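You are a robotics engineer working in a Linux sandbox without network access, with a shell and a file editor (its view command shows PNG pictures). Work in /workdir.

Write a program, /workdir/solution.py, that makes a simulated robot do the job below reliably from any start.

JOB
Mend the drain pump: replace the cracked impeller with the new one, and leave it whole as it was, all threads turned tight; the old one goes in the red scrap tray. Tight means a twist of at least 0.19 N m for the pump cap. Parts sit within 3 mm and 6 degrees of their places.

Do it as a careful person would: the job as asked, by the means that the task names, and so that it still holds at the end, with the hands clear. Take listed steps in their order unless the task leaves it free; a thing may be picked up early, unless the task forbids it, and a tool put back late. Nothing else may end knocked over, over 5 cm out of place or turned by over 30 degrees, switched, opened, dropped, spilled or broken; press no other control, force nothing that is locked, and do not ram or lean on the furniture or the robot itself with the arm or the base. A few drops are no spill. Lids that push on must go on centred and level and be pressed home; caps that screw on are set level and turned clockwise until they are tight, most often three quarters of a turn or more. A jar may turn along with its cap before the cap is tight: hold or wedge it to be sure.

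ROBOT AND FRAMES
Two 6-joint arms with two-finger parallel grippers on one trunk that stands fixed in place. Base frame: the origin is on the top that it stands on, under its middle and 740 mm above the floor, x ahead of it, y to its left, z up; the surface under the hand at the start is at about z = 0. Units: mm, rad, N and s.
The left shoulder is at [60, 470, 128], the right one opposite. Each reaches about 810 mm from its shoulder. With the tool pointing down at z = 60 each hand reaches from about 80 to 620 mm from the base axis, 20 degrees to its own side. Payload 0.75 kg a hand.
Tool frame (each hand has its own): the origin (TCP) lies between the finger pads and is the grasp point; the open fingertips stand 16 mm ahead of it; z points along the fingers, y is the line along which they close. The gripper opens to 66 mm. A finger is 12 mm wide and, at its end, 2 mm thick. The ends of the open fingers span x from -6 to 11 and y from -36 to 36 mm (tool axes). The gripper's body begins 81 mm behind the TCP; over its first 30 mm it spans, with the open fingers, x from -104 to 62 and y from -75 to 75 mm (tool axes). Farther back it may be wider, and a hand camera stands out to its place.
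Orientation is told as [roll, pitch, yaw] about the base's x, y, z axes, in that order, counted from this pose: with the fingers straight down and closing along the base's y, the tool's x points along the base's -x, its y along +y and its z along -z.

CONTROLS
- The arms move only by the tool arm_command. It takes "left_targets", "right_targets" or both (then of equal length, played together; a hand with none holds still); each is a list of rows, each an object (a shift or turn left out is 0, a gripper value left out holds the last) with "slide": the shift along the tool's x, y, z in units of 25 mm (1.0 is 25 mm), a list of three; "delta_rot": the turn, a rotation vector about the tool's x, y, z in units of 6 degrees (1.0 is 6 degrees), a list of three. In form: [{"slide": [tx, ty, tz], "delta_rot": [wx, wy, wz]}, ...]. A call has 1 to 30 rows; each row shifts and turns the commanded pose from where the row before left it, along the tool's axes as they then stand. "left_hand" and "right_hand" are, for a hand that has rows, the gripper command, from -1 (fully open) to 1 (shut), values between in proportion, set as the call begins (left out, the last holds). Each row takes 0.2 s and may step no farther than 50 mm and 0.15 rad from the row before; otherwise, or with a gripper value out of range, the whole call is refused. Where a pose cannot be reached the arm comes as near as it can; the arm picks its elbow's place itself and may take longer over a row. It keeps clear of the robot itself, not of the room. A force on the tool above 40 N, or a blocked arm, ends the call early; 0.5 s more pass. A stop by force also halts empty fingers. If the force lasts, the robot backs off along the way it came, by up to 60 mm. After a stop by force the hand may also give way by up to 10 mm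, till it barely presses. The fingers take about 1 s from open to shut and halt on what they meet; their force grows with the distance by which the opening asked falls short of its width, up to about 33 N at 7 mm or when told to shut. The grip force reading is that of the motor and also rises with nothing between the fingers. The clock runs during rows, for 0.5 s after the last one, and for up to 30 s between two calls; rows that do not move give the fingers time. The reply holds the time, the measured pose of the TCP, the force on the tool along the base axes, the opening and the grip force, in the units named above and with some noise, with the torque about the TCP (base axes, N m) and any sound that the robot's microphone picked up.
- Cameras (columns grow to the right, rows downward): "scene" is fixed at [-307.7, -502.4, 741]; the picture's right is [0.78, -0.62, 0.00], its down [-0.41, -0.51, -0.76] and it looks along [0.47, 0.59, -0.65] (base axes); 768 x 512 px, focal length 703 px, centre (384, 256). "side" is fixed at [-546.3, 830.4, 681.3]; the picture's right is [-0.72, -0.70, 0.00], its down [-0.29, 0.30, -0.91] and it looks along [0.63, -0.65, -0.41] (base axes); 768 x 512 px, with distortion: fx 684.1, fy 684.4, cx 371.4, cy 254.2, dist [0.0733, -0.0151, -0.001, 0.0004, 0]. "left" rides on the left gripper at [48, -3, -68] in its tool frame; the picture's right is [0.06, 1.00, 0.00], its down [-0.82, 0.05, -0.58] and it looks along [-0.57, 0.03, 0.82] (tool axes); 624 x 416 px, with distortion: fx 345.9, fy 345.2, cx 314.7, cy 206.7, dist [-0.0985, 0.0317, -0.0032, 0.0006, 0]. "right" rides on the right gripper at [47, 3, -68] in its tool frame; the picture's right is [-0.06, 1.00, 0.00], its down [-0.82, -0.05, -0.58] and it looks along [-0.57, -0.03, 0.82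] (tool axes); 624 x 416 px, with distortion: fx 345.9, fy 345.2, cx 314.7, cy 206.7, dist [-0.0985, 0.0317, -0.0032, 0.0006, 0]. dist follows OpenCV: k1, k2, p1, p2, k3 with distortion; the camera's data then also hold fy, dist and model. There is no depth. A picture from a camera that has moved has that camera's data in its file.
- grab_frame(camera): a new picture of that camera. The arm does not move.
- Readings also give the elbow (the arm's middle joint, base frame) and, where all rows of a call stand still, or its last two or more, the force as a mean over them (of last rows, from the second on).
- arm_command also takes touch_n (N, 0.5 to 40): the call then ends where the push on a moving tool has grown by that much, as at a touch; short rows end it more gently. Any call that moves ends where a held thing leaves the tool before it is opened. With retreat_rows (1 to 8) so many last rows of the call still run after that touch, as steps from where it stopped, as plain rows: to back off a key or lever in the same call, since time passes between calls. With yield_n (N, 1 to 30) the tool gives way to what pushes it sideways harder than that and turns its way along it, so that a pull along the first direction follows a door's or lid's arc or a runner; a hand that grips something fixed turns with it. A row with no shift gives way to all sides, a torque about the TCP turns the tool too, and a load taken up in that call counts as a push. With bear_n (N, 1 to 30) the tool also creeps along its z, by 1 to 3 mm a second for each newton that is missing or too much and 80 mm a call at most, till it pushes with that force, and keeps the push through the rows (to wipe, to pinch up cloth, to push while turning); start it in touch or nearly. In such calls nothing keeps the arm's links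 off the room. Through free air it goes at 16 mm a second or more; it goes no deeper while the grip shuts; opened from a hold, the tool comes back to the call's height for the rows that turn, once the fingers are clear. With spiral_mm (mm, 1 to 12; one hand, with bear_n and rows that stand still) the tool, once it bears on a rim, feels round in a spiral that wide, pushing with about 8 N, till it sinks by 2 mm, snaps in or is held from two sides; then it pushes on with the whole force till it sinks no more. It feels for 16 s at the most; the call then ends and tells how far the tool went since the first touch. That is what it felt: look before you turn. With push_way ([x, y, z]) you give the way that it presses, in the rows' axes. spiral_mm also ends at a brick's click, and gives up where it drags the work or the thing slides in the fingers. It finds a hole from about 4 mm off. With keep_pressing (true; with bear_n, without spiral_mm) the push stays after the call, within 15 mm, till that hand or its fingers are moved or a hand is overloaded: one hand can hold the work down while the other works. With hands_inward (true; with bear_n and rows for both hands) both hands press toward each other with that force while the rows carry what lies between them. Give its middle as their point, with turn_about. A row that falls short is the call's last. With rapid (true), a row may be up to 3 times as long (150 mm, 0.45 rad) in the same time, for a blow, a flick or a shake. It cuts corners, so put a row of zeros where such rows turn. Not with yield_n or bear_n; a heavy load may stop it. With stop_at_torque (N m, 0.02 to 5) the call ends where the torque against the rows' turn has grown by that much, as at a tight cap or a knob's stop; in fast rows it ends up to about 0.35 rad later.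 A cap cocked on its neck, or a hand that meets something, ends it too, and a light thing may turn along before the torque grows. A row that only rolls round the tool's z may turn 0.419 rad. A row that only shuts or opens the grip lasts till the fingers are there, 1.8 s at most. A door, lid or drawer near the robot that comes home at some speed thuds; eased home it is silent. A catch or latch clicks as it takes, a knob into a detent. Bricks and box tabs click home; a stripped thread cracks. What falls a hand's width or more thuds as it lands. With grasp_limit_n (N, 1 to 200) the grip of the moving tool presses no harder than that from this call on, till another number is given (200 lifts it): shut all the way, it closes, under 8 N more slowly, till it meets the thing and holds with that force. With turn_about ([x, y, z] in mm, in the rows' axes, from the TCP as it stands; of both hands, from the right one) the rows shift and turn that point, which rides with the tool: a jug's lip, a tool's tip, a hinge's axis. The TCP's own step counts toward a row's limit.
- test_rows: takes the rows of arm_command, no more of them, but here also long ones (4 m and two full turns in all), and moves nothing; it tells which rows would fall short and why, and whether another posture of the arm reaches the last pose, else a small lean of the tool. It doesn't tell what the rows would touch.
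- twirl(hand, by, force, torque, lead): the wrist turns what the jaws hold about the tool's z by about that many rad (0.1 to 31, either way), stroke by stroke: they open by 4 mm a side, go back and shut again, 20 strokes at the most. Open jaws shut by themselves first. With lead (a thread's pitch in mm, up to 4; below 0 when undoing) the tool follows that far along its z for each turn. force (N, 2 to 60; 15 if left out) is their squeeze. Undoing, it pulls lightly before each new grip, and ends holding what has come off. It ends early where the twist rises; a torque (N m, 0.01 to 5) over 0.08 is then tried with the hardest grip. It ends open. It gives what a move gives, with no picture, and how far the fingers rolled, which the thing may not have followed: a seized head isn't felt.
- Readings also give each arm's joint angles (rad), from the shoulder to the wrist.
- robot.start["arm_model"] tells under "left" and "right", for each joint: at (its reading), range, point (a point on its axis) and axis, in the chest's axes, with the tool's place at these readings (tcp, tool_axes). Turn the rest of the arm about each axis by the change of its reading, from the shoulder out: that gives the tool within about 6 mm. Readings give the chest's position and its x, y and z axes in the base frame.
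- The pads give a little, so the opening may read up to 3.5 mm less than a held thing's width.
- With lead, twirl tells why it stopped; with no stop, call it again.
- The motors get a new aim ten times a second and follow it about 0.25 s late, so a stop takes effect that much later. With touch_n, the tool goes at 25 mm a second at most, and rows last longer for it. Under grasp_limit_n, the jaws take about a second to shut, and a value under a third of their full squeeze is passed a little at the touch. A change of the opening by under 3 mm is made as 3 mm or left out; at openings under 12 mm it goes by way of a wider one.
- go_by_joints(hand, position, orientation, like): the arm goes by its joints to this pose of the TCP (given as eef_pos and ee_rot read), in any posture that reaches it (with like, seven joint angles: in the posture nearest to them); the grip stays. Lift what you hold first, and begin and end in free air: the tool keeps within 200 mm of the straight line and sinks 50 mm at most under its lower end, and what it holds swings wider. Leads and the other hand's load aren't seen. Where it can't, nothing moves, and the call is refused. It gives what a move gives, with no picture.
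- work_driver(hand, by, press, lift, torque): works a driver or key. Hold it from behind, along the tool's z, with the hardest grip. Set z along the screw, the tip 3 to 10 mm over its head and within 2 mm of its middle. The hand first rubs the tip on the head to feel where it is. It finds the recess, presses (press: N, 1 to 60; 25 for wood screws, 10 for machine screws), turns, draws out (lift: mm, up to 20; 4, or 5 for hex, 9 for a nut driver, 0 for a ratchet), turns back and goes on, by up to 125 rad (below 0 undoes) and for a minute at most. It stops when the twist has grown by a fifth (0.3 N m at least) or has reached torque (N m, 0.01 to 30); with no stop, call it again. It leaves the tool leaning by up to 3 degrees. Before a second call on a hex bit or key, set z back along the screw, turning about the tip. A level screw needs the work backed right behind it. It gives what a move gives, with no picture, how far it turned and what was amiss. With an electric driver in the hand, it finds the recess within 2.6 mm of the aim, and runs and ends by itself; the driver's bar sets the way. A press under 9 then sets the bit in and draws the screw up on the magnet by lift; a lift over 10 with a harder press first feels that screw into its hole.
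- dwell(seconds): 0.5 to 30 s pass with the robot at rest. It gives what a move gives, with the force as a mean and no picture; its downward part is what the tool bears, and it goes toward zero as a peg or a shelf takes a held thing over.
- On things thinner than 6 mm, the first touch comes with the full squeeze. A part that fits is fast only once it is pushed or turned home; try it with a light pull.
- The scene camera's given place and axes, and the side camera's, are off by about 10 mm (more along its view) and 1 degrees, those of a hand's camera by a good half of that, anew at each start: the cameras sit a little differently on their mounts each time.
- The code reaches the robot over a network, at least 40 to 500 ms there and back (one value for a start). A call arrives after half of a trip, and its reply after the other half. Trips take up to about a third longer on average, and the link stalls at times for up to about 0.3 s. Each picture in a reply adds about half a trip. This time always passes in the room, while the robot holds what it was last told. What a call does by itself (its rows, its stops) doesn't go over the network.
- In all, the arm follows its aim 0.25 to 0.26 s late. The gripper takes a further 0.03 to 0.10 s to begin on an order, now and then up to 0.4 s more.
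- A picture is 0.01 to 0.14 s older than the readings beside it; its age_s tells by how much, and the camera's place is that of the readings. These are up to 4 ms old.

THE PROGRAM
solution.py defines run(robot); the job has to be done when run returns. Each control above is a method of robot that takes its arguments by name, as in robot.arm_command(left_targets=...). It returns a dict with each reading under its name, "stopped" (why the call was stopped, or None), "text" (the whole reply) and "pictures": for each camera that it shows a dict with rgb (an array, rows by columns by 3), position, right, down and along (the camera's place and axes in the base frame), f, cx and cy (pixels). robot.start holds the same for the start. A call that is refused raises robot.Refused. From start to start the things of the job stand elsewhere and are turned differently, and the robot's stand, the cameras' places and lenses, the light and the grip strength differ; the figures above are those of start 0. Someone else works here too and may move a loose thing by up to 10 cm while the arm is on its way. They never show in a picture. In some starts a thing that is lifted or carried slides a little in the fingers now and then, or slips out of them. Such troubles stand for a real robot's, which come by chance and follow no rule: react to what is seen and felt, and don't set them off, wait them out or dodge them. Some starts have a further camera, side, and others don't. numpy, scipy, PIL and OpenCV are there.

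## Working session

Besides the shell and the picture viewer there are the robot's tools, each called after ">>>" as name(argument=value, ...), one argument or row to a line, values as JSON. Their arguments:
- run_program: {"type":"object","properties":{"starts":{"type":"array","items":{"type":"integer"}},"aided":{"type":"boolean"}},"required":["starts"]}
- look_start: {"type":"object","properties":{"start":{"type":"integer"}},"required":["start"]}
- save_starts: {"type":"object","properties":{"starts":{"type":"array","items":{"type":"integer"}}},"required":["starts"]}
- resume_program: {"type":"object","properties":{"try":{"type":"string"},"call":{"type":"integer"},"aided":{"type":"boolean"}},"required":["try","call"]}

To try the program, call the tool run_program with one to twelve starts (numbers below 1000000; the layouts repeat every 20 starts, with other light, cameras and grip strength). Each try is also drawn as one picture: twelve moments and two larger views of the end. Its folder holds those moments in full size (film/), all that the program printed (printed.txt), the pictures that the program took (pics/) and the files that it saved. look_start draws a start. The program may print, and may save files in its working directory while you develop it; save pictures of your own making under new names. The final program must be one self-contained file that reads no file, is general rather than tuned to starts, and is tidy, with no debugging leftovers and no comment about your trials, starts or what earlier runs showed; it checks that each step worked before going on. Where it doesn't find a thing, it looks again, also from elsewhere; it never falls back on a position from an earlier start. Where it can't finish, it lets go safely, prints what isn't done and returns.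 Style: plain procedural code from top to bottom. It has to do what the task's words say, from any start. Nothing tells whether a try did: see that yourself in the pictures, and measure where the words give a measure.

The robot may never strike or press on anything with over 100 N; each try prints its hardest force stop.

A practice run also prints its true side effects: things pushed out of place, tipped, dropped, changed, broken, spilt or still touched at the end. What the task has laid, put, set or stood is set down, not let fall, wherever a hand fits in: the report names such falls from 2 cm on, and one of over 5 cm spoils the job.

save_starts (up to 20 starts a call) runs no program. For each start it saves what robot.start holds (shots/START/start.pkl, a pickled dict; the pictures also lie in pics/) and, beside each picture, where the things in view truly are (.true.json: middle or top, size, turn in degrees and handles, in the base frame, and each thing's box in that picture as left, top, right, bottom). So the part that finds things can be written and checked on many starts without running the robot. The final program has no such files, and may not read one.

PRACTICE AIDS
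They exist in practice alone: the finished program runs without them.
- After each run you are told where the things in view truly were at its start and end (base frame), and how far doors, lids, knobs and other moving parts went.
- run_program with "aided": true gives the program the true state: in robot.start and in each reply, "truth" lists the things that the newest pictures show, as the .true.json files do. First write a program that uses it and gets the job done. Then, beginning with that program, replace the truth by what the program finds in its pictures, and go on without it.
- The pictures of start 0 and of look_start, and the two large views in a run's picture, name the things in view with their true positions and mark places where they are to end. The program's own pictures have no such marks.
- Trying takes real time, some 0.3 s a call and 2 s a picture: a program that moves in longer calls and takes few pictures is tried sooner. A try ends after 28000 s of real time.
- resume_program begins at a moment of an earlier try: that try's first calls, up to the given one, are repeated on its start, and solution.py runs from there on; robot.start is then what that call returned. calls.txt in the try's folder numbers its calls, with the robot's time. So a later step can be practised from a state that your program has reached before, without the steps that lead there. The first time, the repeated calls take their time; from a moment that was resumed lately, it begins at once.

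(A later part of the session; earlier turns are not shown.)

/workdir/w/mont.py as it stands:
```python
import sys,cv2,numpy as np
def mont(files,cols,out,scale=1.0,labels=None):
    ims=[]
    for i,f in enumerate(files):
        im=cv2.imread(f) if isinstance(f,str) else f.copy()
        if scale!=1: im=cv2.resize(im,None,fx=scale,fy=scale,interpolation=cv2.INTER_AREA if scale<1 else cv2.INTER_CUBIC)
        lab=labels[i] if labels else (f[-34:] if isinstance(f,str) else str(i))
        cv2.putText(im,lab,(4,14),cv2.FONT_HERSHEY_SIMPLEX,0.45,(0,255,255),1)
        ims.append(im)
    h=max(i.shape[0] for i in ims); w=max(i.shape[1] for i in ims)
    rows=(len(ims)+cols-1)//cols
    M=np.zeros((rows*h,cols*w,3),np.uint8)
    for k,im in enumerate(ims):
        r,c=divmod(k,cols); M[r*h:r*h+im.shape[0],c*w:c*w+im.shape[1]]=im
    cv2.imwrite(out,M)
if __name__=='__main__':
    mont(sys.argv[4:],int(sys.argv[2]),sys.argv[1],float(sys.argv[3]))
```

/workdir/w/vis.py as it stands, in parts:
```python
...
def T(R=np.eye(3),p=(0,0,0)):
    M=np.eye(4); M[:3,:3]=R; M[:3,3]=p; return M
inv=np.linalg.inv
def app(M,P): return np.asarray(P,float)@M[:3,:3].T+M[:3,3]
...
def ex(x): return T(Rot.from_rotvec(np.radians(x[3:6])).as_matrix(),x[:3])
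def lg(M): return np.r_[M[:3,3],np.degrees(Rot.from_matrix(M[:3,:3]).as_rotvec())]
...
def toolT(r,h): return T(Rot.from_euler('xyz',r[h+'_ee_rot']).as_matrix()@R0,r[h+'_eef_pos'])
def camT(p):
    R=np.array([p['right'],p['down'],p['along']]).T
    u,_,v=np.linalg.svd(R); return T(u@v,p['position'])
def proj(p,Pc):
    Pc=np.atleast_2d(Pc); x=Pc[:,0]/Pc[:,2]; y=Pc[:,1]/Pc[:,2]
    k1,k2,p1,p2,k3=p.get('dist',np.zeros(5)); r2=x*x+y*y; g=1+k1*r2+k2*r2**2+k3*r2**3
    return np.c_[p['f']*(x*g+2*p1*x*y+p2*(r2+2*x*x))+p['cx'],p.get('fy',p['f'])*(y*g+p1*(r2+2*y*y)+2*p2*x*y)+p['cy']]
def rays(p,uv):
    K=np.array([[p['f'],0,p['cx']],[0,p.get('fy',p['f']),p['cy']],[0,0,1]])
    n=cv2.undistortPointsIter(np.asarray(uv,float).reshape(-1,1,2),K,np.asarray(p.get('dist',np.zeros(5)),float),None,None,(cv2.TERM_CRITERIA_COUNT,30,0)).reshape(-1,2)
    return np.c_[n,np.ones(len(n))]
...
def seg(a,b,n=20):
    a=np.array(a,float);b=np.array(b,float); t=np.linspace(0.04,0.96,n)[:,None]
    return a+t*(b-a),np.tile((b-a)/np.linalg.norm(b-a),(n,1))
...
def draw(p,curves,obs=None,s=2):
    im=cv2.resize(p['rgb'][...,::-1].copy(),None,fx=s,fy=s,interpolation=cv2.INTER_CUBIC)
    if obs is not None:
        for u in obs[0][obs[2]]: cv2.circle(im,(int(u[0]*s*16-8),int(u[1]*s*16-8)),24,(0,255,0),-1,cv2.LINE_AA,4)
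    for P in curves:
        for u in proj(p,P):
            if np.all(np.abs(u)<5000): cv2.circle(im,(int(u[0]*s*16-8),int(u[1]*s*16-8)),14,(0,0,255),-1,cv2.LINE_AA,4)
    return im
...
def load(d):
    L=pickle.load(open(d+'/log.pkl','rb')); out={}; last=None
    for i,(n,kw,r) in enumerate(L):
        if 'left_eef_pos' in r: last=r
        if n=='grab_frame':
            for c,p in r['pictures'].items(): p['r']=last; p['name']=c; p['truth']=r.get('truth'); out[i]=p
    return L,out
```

View /workdir/w/m1.png

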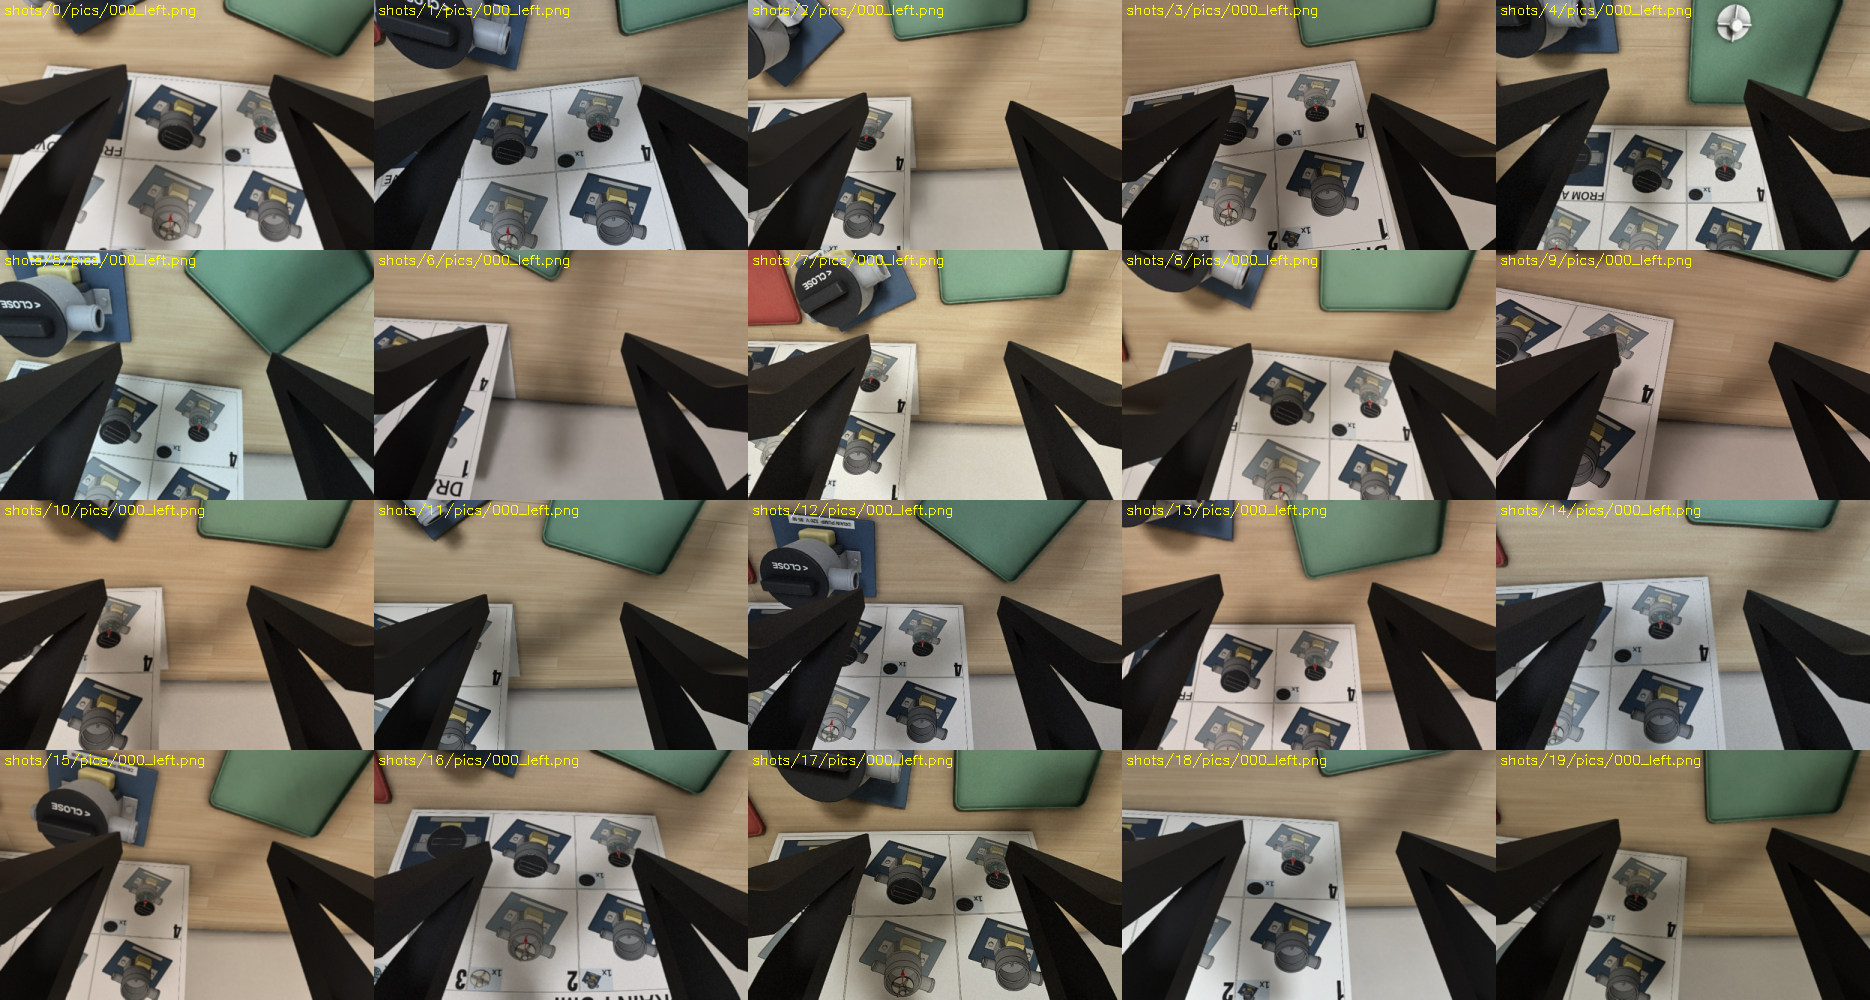

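```bash
cd /workdir; cat > w/a6.py <<'E'
import sys; sys.path.insert(0,'w')
from kin import *
from mont import mont
L,pics=load('runs/012_start1'); print(list(pics))
g=lambda im,s:cv2.resize((255*(im[...,::-1]/255)**0.6).astype(np.uint8),None,fx=s,fy=s,interpolation=cv2.INTER_CUBIC)
a=g(pics[15]['rgb'][:330,170:470],3)
ims=[a]
for f in ('runs/011_start0/pics/319_left.png',):
    ims.append(g(cv2.imread(f)[...,::-1][:330,170:470],3))
mont(ims,2,'w/m1.png')
E
python3 w/a6.py
```

```text
[3, 5, 7, 9, 15, 21, 27, 31, 37, 43, 48, 53, 59, 65, 70, 76, 82, 88, 90, 94, 96, 98, 101, 107, 113, 118, 124, 130, 135, 140, 143, 149, 155, 158, 160]
```

View /workdir/w/m1.png

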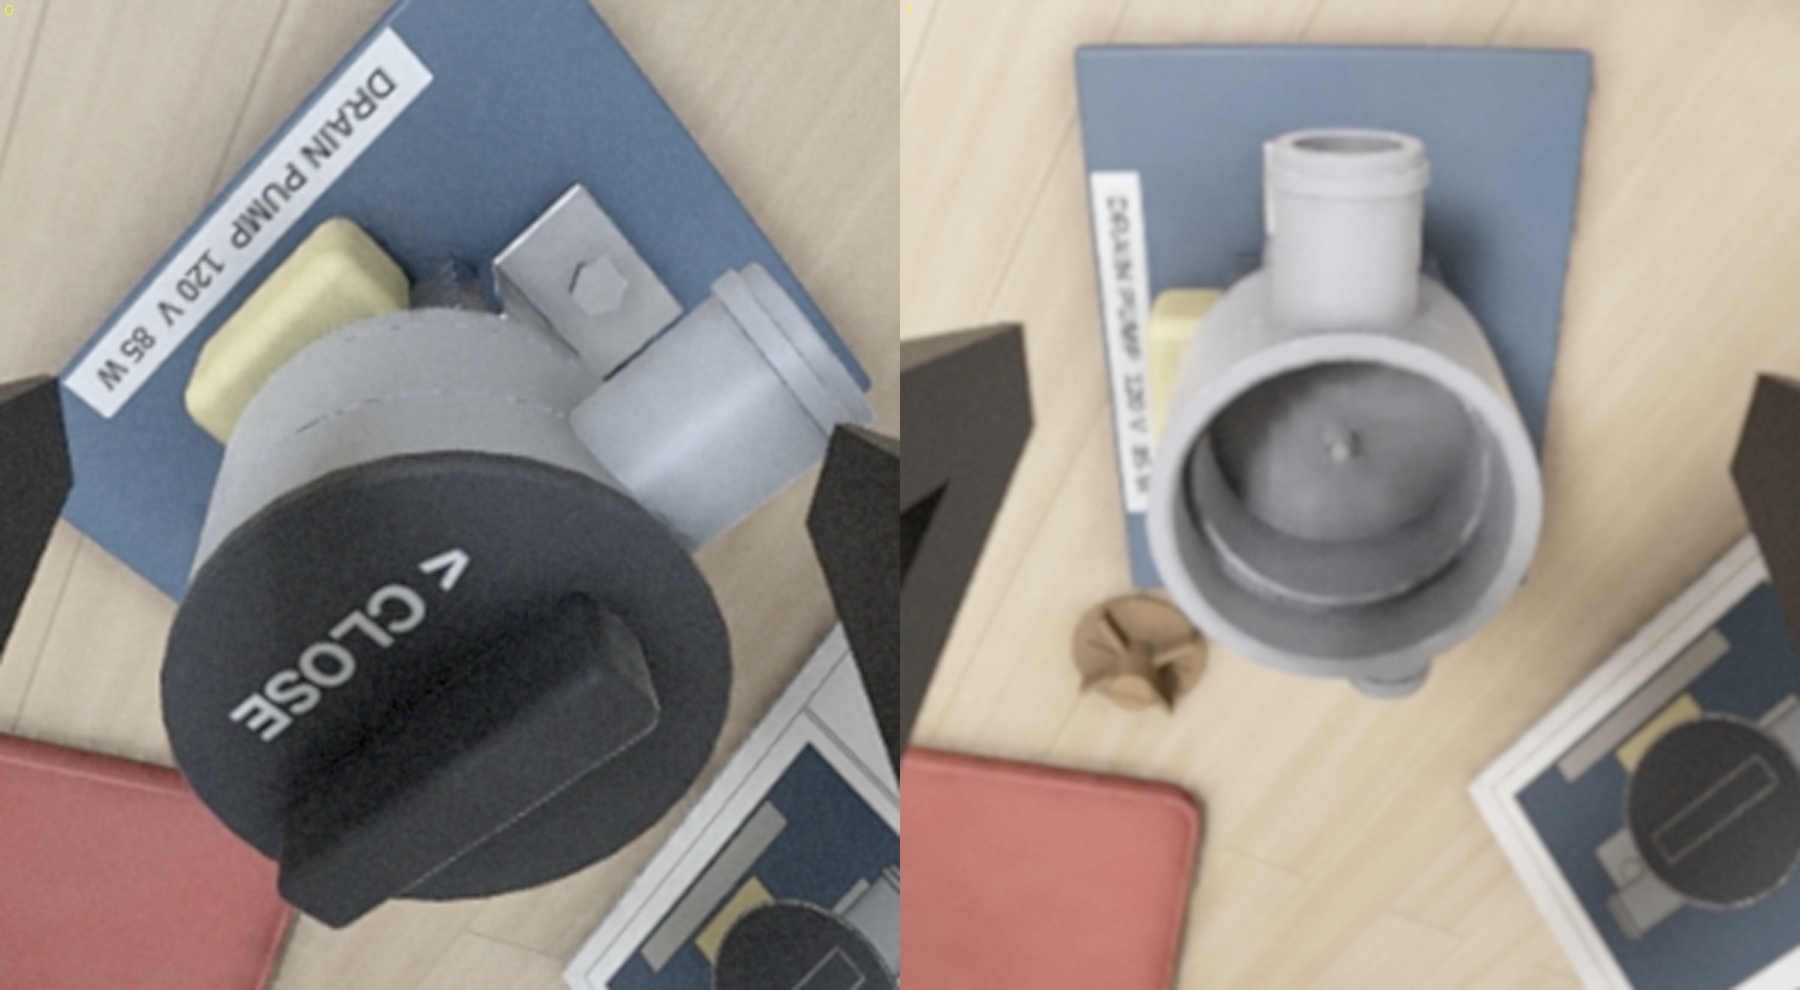

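```bash
cd /workdir; cat > w/a6.py <<'E'
import sys; sys.path.insert(0,'w')
from kin import *
from mont import mont
L,pics=load('runs/012_start1')
g=lambda im,s:cv2.resize((255*(im[...,::-1]/255)**0.45).astype(np.uint8),None,fx=s,fy=s,interpolation=cv2.INTER_CUBIC)
ims=[g(pics[i]['rgb'],1.5) for i in (53,5,7,158)]
mont(ims,2,'w/m1.png')
E
python3 w/a6.py
```

```text
(no output)
```

View /workdir/w/m1.png

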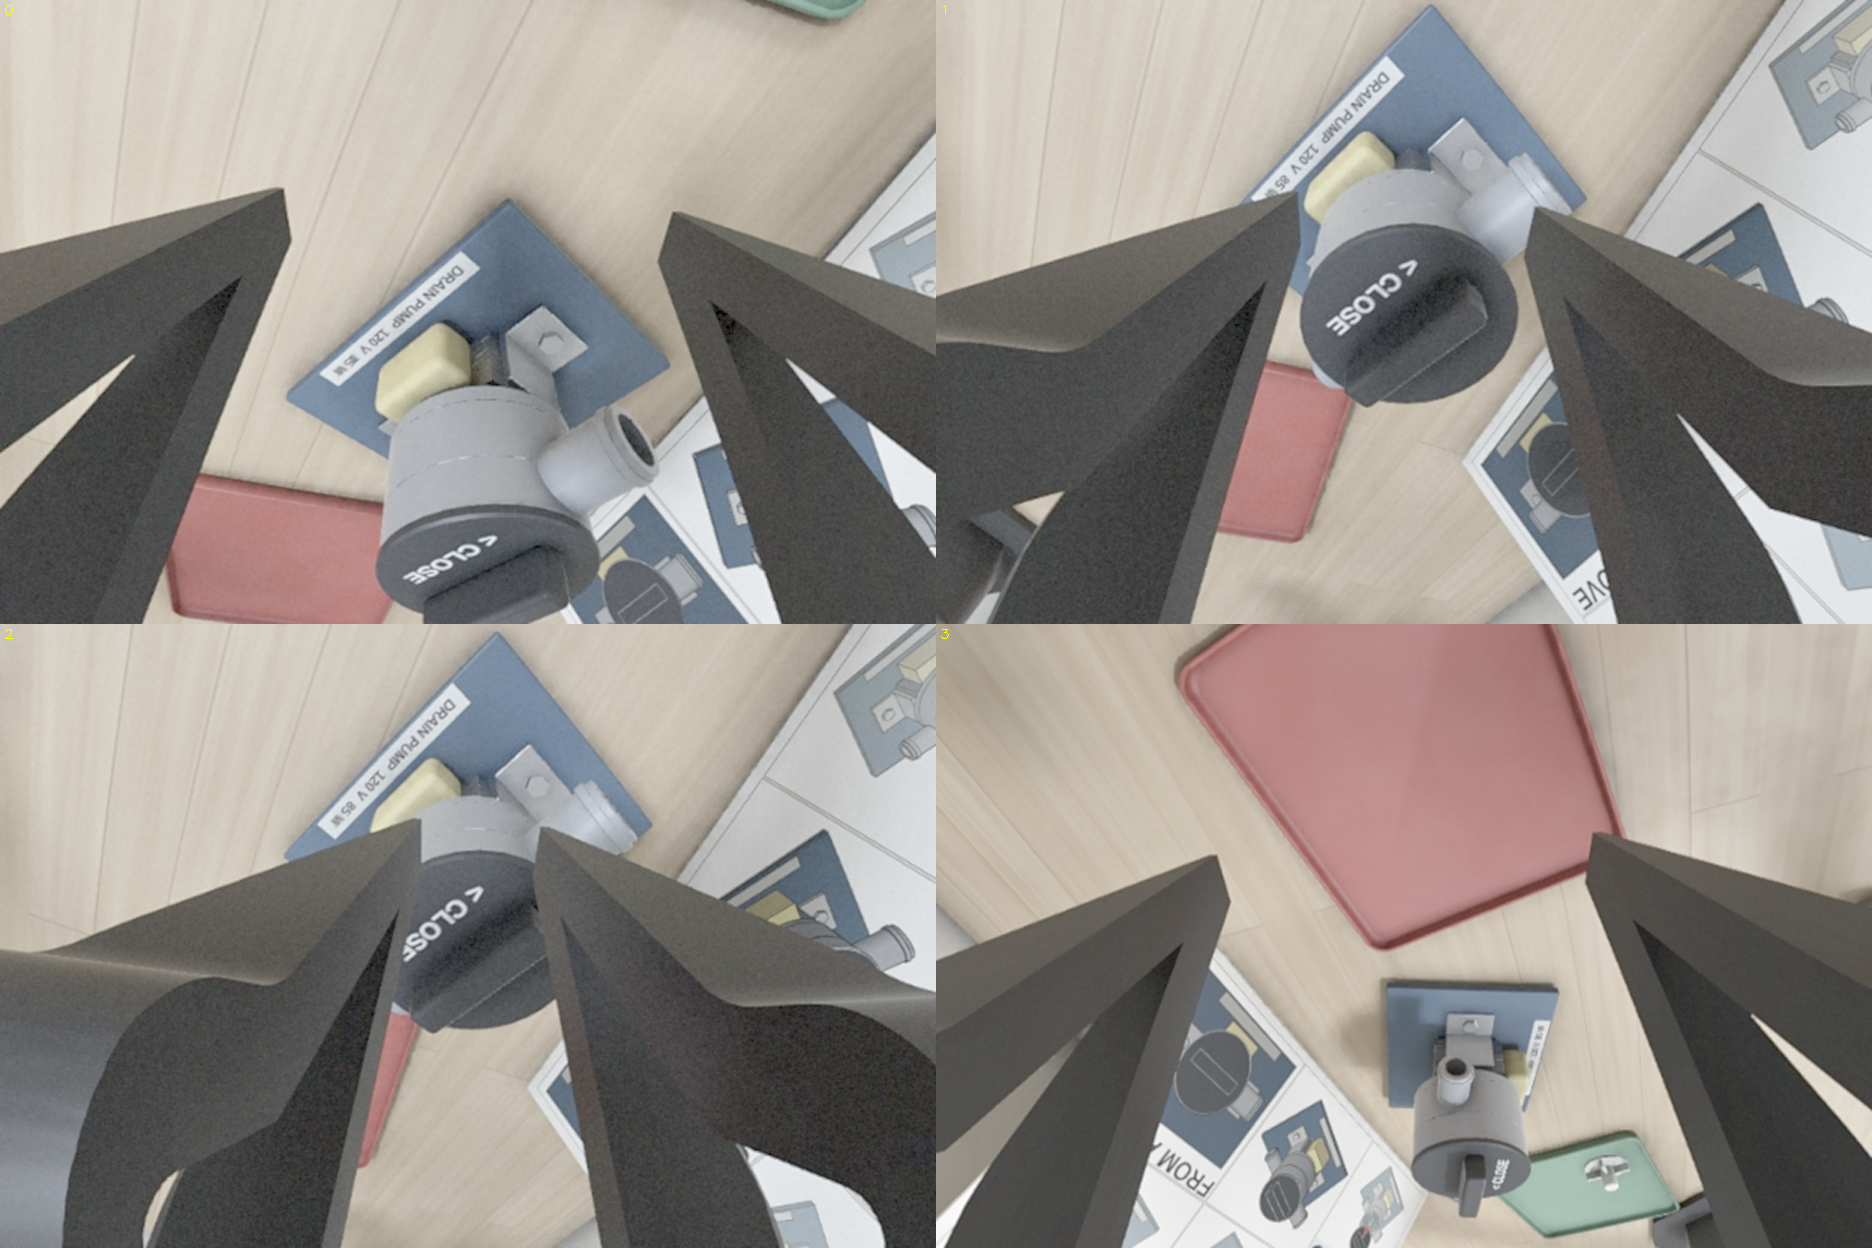

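```bash
cd /workdir; cat > w/a7.py <<'E'
import sys; sys.path.insert(0,'w')
from kin import *
from mont import mont
L,pics=load('runs/012_start1')
items=[]
for s in range(20):
    st=pickle.load(open(f'shots/{s}/start.pkl','rb'))
    for h in ('left','right'):
        p=st['pictures'][h]; M=inv(toolT(st,h))@camT(p); items.append((s,h,p,M,st[h+'_opening']))
        if s<4: print(s,h,lg(M),p['f'],p['cx'],p['cy'],p['dist'],st[h+'_opening'])
# back-project rough corner points of run 12 left (open) to the planes y=+-33
p=pics[53]; M=inv(toolT(p['r'],'left'))@camT(p); print(lg(M))
for name,uv in dict(A=(283,189),B=(291,241),C=(143,624),D=(0,254),W=(135,354),W1=(0,451),W2=(0,509),A2=(673,212),B2=(658,259),C2=(779,624),D2=(936,297),V=(785,358),V1=(936,479),V2=(936,555)).items():
    d=M[:3,:3]@rays(p,np.array(uv)/1.5)[0]; y=-33 if uv[0]<450 else 33
    o=M[:3,3]+[0,0,0]
    print(name,o+d*(y-o[1])/d[1])
E
python3 w/a7.py
```

```text
0 left [ 47.47  -2.48 -67.86 -28.13 -26.56  83.62] 345.9 314.7 206.7 [-0.1   0.03 -0.    0.    0.  ] 66.1
0 right [ 47.82   2.92 -67.62 -27.03 -28.67  90.16] 345.9 314.7 206.7 [-0.1   0.03 -0.    0.    0.  ] 66.1
1 left [ 46.69  -3.26 -67.93 -28.09 -26.46  83.57] 345.9 314.7 206.7 [-0.1   0.03 -0.    0.    0.  ] 66.0
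1 right [ 45.86   3.33 -67.49 -26.83 -28.6   90.11] 345.9 314.7 206.7 [-0.1   0.03 -0.    0.    0.  ] 66.0
2 left [ 46.88  -2.61 -68.25 -28.01 -26.45  83.61] 345.9 314.7 206.7 [-0.1   0.03 -0.    0.    0.  ] 66.0
2 right [ 47.38   4.39 -67.34 -26.89 -28.53  90.22] 345.9 314.7 206.7 [-0.1   0.03 -0.    0.    0.  ] 66.0
3 left [ 47.    -2.77 -68.22 -28.12 -26.48  83.59] 345.9 314.7 206.7 [-0.1   0.03 -0.    0.    0.  ] 66.1
3 right [ 47.22   4.03 -67.24 -26.87 -28.64  90.23] 345.9 314.7 206.7 [-0.1   0.03 -0.    0.    0.  ] 66.1
[ 46.54  -2.99 -68.09 -28.16 -26.43  83.64]
A [ 11.61 -33.    14.65]
B [  1.59 -33.    14.8 ]
C [ -9.7  -33.   -46.42]
D [ 29.33 -33.   -39.97]
W [ 14.09 -33.   -31.94]
W1 [ 18.28 -33.   -47.16]
W2 [ 14.97 -33.   -49.4 ]
A2 [12.64 33.   11.65]
B2 [ 3.29 33.   12.1 ]
C2 [ -8.64  33.   -45.18]
D2 [ 28.34  33.   -37.75]
V [ 13.07  33.   -26.77]
V1 [ 17.83  33.   -46.27]
V2 [ 13.58  33.   -49.8 ]
```

```bash
cd /workdir; cat > w/a8.py <<'E'
import sys; sys.path.insert(0,'w')
from kin import *
from mont import mont
L,pics=load('runs/012_start1')
NOM={'left':ex(np.array([47,-3,-68,-28.1,-26.5,83.6])),'right':ex(np.array([47,3.5,-67.5,-26.9,-28.6,90.2]))}
items=[]
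for s in range(20):
    st=pickle.load(open(f'shots/{s}/start.pkl','rb'))
    for k,h in enumerate(('left','right')):
        items.append((2*s+k,h,st['pictures'][h],st[h+'_opening']))
for i in (5,7,53,94,96): items.append((2,'left',pics[i],pics[i]['r']['left_opening']))
for i in (143,158): items.append((3,'right',pics[i],pics[i]['r']['right_opening']))
def model(g,w):
    xa,xb,zb,xc,yc,xd,yd,xw,xw1,xv,xv1,yv,dy,t=g
    E=[((xa,0,16),(xb,0,zb),10,(0,0,1)),((xb,0,zb),(xc,yc,-42),40,(-1,0,0)),((xa,t,16),(xd,yd,-22),40,(1,0,0)),
       ((xw,0,-34),(xw1,0,-45),10,(-1,0,0)),((xv,yv,-22),(xv1,yv+4,-35),10,(1,0,0))]
    P=[];Tn=[];N=[]
    for sg in (-1,1):
        for a,b,n,o in E[:NE]:
            p,tt=seg(np.add(a,[0,w/2+dy,0])*[1,sg,1],np.add(b,[0,w/2+dy,0])*[1,sg,1],n); P.append(p);Tn.append(tt);N.append(np.tile(o,(n,1)))
    return np.vstack(P),np.vstack(Tn),np.vstack(N)
NE=3
def srch(p,uv,nrm,rad):
    img=p.setdefault('_l',gaussian_filter(np.sqrt(p['rgb'].astype(float).mean(2)),0.6))
    s=np.arange(-rad-1.5,rad+1.51,0.25); q=uv[:,None]+s[None,:,None]*nrm[:,None]
    prof=map_coordinates(img,[q[...,1]-.5,q[...,0]-.5],order=1,mode='nearest')
    g=(prof[:,12:]-prof[:,:-12])*(prof[:,:-12]<8.5); s=s[6:-6]
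    i=np.argmax(g,1); ok=(i>0)&(i<len(s)-1); i=np.clip(i,1,len(s)-2); k=np.arange(len(i))
    # half-way crossing in grey values
    lin=prof**2; lo=lin[k,i]; hi=lin[k,i+12]; W=np.stack([lin[k,i+j] for j in range(13)],1)
    fr=((hi[:,None]-W)/np.maximum(hi-lo,1)[:,None]); d=s[i]-1.5+0.25*(fr.sum(1)-0.5)
    H,Wd=img.shape[:2]
    ok&=(uv[:,0]>3)&(uv[:,0]<Wd-3)&(uv[:,1]>3)&(uv[:,1]<H-3)&(g[k,i]>2.5)
    return d,ok
g=np.array([5,-5,16,-15,0,17,8,7,11,5,5,10,0,2.])
X=np.zeros((40,6))
def cam(it,x): return inv(T(p=x[:3])@NOM[it[1]]@ex(np.r_[0,0,0,x[3:]]))
def observe(it,x,rad):
    P,Tn,N=model(g,it[3]); C=cam(it,x); p=it[2]
    uv=proj(p,app(C,P)); t=proj(p,app(C,P+0.1*Tn))-uv; t/=np.linalg.norm(t,axis=1)[:,None]; n=np.c_[t[:,1],-t[:,0]]
    n*=np.sign(((proj(p,app(C,P+0.1*N))-uv)*n).sum(1))[:,None]
    d,ok=srch(p,uv,n,rad); return uv+d[:,None]*n,n,ok
def res(it,x,g,o): return ((proj(it[2],app(cam(it,x),model(g,it[3])[0]))-o[0])*o[1]).sum(1)[o[2]]
sig=np.array([5.5]*3+[0.55]*3); g0=g.copy()
for rad in (45,30,15,8,4,3,2,2):
    obs=[observe(it,X[it[0]],rad) for it in items]
    for rep in range(3):
        n=len(g)+240; H=np.zeros((n,n)); b=np.zeros(n); allr=[]
        for it,o in zip(items,obs):
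            k=it[0]; r=res(it,X[k],g,o); J=[]
            for j in range(len(g)): e=np.zeros(len(g)); e[j]=1e-3; J.append((res(it,X[k],g+e,o)-r)/1e-3)
            for j in range(6): e=np.zeros(6); e[j]=1e-3; J.append((res(it,X[k]+e,g,o)-r)/1e-3)
            J=np.array(J).T; w=1/(1+(r/max(0.3,rad/6))**2)/max(0.6,rad/4)**2; idx=np.r_[np.arange(len(g)),len(g)+6*k+np.arange(6)]
            H[np.ix_(idx,idx)]+=J.T@(J*w[:,None]); b[idx]-=J.T@(w*r); allr.append(r)
        pr=np.r_[np.full(len(g),1/5**2),np.tile(1/sig**2,40)]; H+=np.diag(pr); b-=pr*np.r_[g-g0,X.ravel()]
        d=np.linalg.solve(H,b); g=g+d[:len(g)]; X+=d[len(g):].reshape(40,6)
    print(rad,np.median(np.abs(np.concatenate(allr))),g)
print(np.sqrt(np.diag(inv(H)))[:len(g)+12])
print(X.mean(0),X.std(0)); print(X[:8]); print([ (len(r),round(float(np.median(np.abs(r))),2)) for r in allr])
pickle.dump((g,X),open('w/fing.pkl','wb'))
mont([draw(items[i][2],[app(cam(items[i],X[items[i][0]]),model(g,items[i][3])[0])],obs[i],1) for i in (0,5,9,14,23,31,40,41,46)],3,'w/m1.png')
E
python3 w/a8.py
```

```text
45 0.8470975815204875 [  7.66  -1.57  11.08 -20.06   4.92  17.13  15.8    7.    11.     5.     5.    10.    -0.53   5.78]
30 0.36563692332157294 [  8.34  -0.92  13.89 -20.83   5.48  16.36  18.6    7.    11.     5.     5.    10.    -0.41   3.26]
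15 0.16287266630860242 [  8.58  -1.2   15.91 -21.44   5.45  16.39  18.32   7.    11.     5.     5.    10.    -0.05   2.28]
8 0.09840080858579331 [  8.69  -1.14  16.06 -21.79   5.63  16.4   18.43   7.    11.     5.     5.    10.    -0.07   2.14]
4 0.07977061807157682 [  8.72  -1.09  16.07 -21.98   5.75  16.42  18.46   7.    11.     5.     5.    10.    -0.09   2.16]
3 0.07684696383406615 [  8.74  -1.07  16.07 -22.07   5.81  16.42  18.49   7.    11.     5.     5.    10.    -0.1    2.16]
2 0.0756910494961239 [  8.75  -1.06  16.07 -22.09   5.82  16.42  18.53   7.    11.     5.     5.    10.    -0.11   2.16]
2 0.07487614148429345 [  8.75  -1.06  16.07 -22.1    5.83  16.42  18.52   7.    11.     5.     5.    10.    -0.11   2.14]
[0.83 0.83 0.06 0.83 0.09 0.82 0.18 5.   5.   5.   5.   5.   0.04 0.19 0.83 0.13 0.17 0.12 0.08 0.03 0.83 0.21 0.22 0.14 0.12 0.04]
[-0.   -0.41  0.06 -0.02  0.11  0.03] [4.77 3.3  4.85 0.34 0.45 0.34]
[[-5.89 -4.09 -3.56 -0.24 -0.12 -0.37]
 [ 4.51 -0.48 -7.41  0.15 -0.44  0.06]
 [-3.57 -1.69  2.97 -0.23  0.68 -0.01]
 [ 0.41  0.3   1.3  -0.01 -0.26  0.1 ]
 [ 6.49 -0.95  0.75 -0.62  0.13 -0.08]
 [-0.25 -0.53 -2.57 -0.11 -0.23  0.12]
 [ 4.87  3.   -5.92  0.03  0.63 -0.16]
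 [ 6.04 -1.28 -2.88  0.26 -0.82  0.03]]
[(150, 0.1), (128, 0.06), (165, 0.09), (163, 0.06), (157, 0.07), (134, 0.05), (156, 0.07), (156, 0.06), (162, 0.09), (163, 0.08), (158, 0.08), (119, 0.09), (170, 0.07), (169, 0.07), (167, 0.08), (136, 0.05), (164, 0.08), (131, 0.09), (154, 0.06), (126, 0.12), (177, 0.08), (153, 0.07), (177, 0.06), (157, 0.06), (137, 0.07), (76, 0.08), (168, 0.08), (151, 0.06), (158, 0.07), (168, 0.08), (149, 0.08), (134, 0.07), (148, 0.09), (137, 0.07), (163, 0.08), (45, 0.07), (156, 0.07), (152, 0.1), (174, 0.07), (146, 0.07), (142, 0.12), (117, 0.2), (172, 0.07), (174, 0.09), (171, 0.08), (168, 0.07), (151, 0.05)]
```

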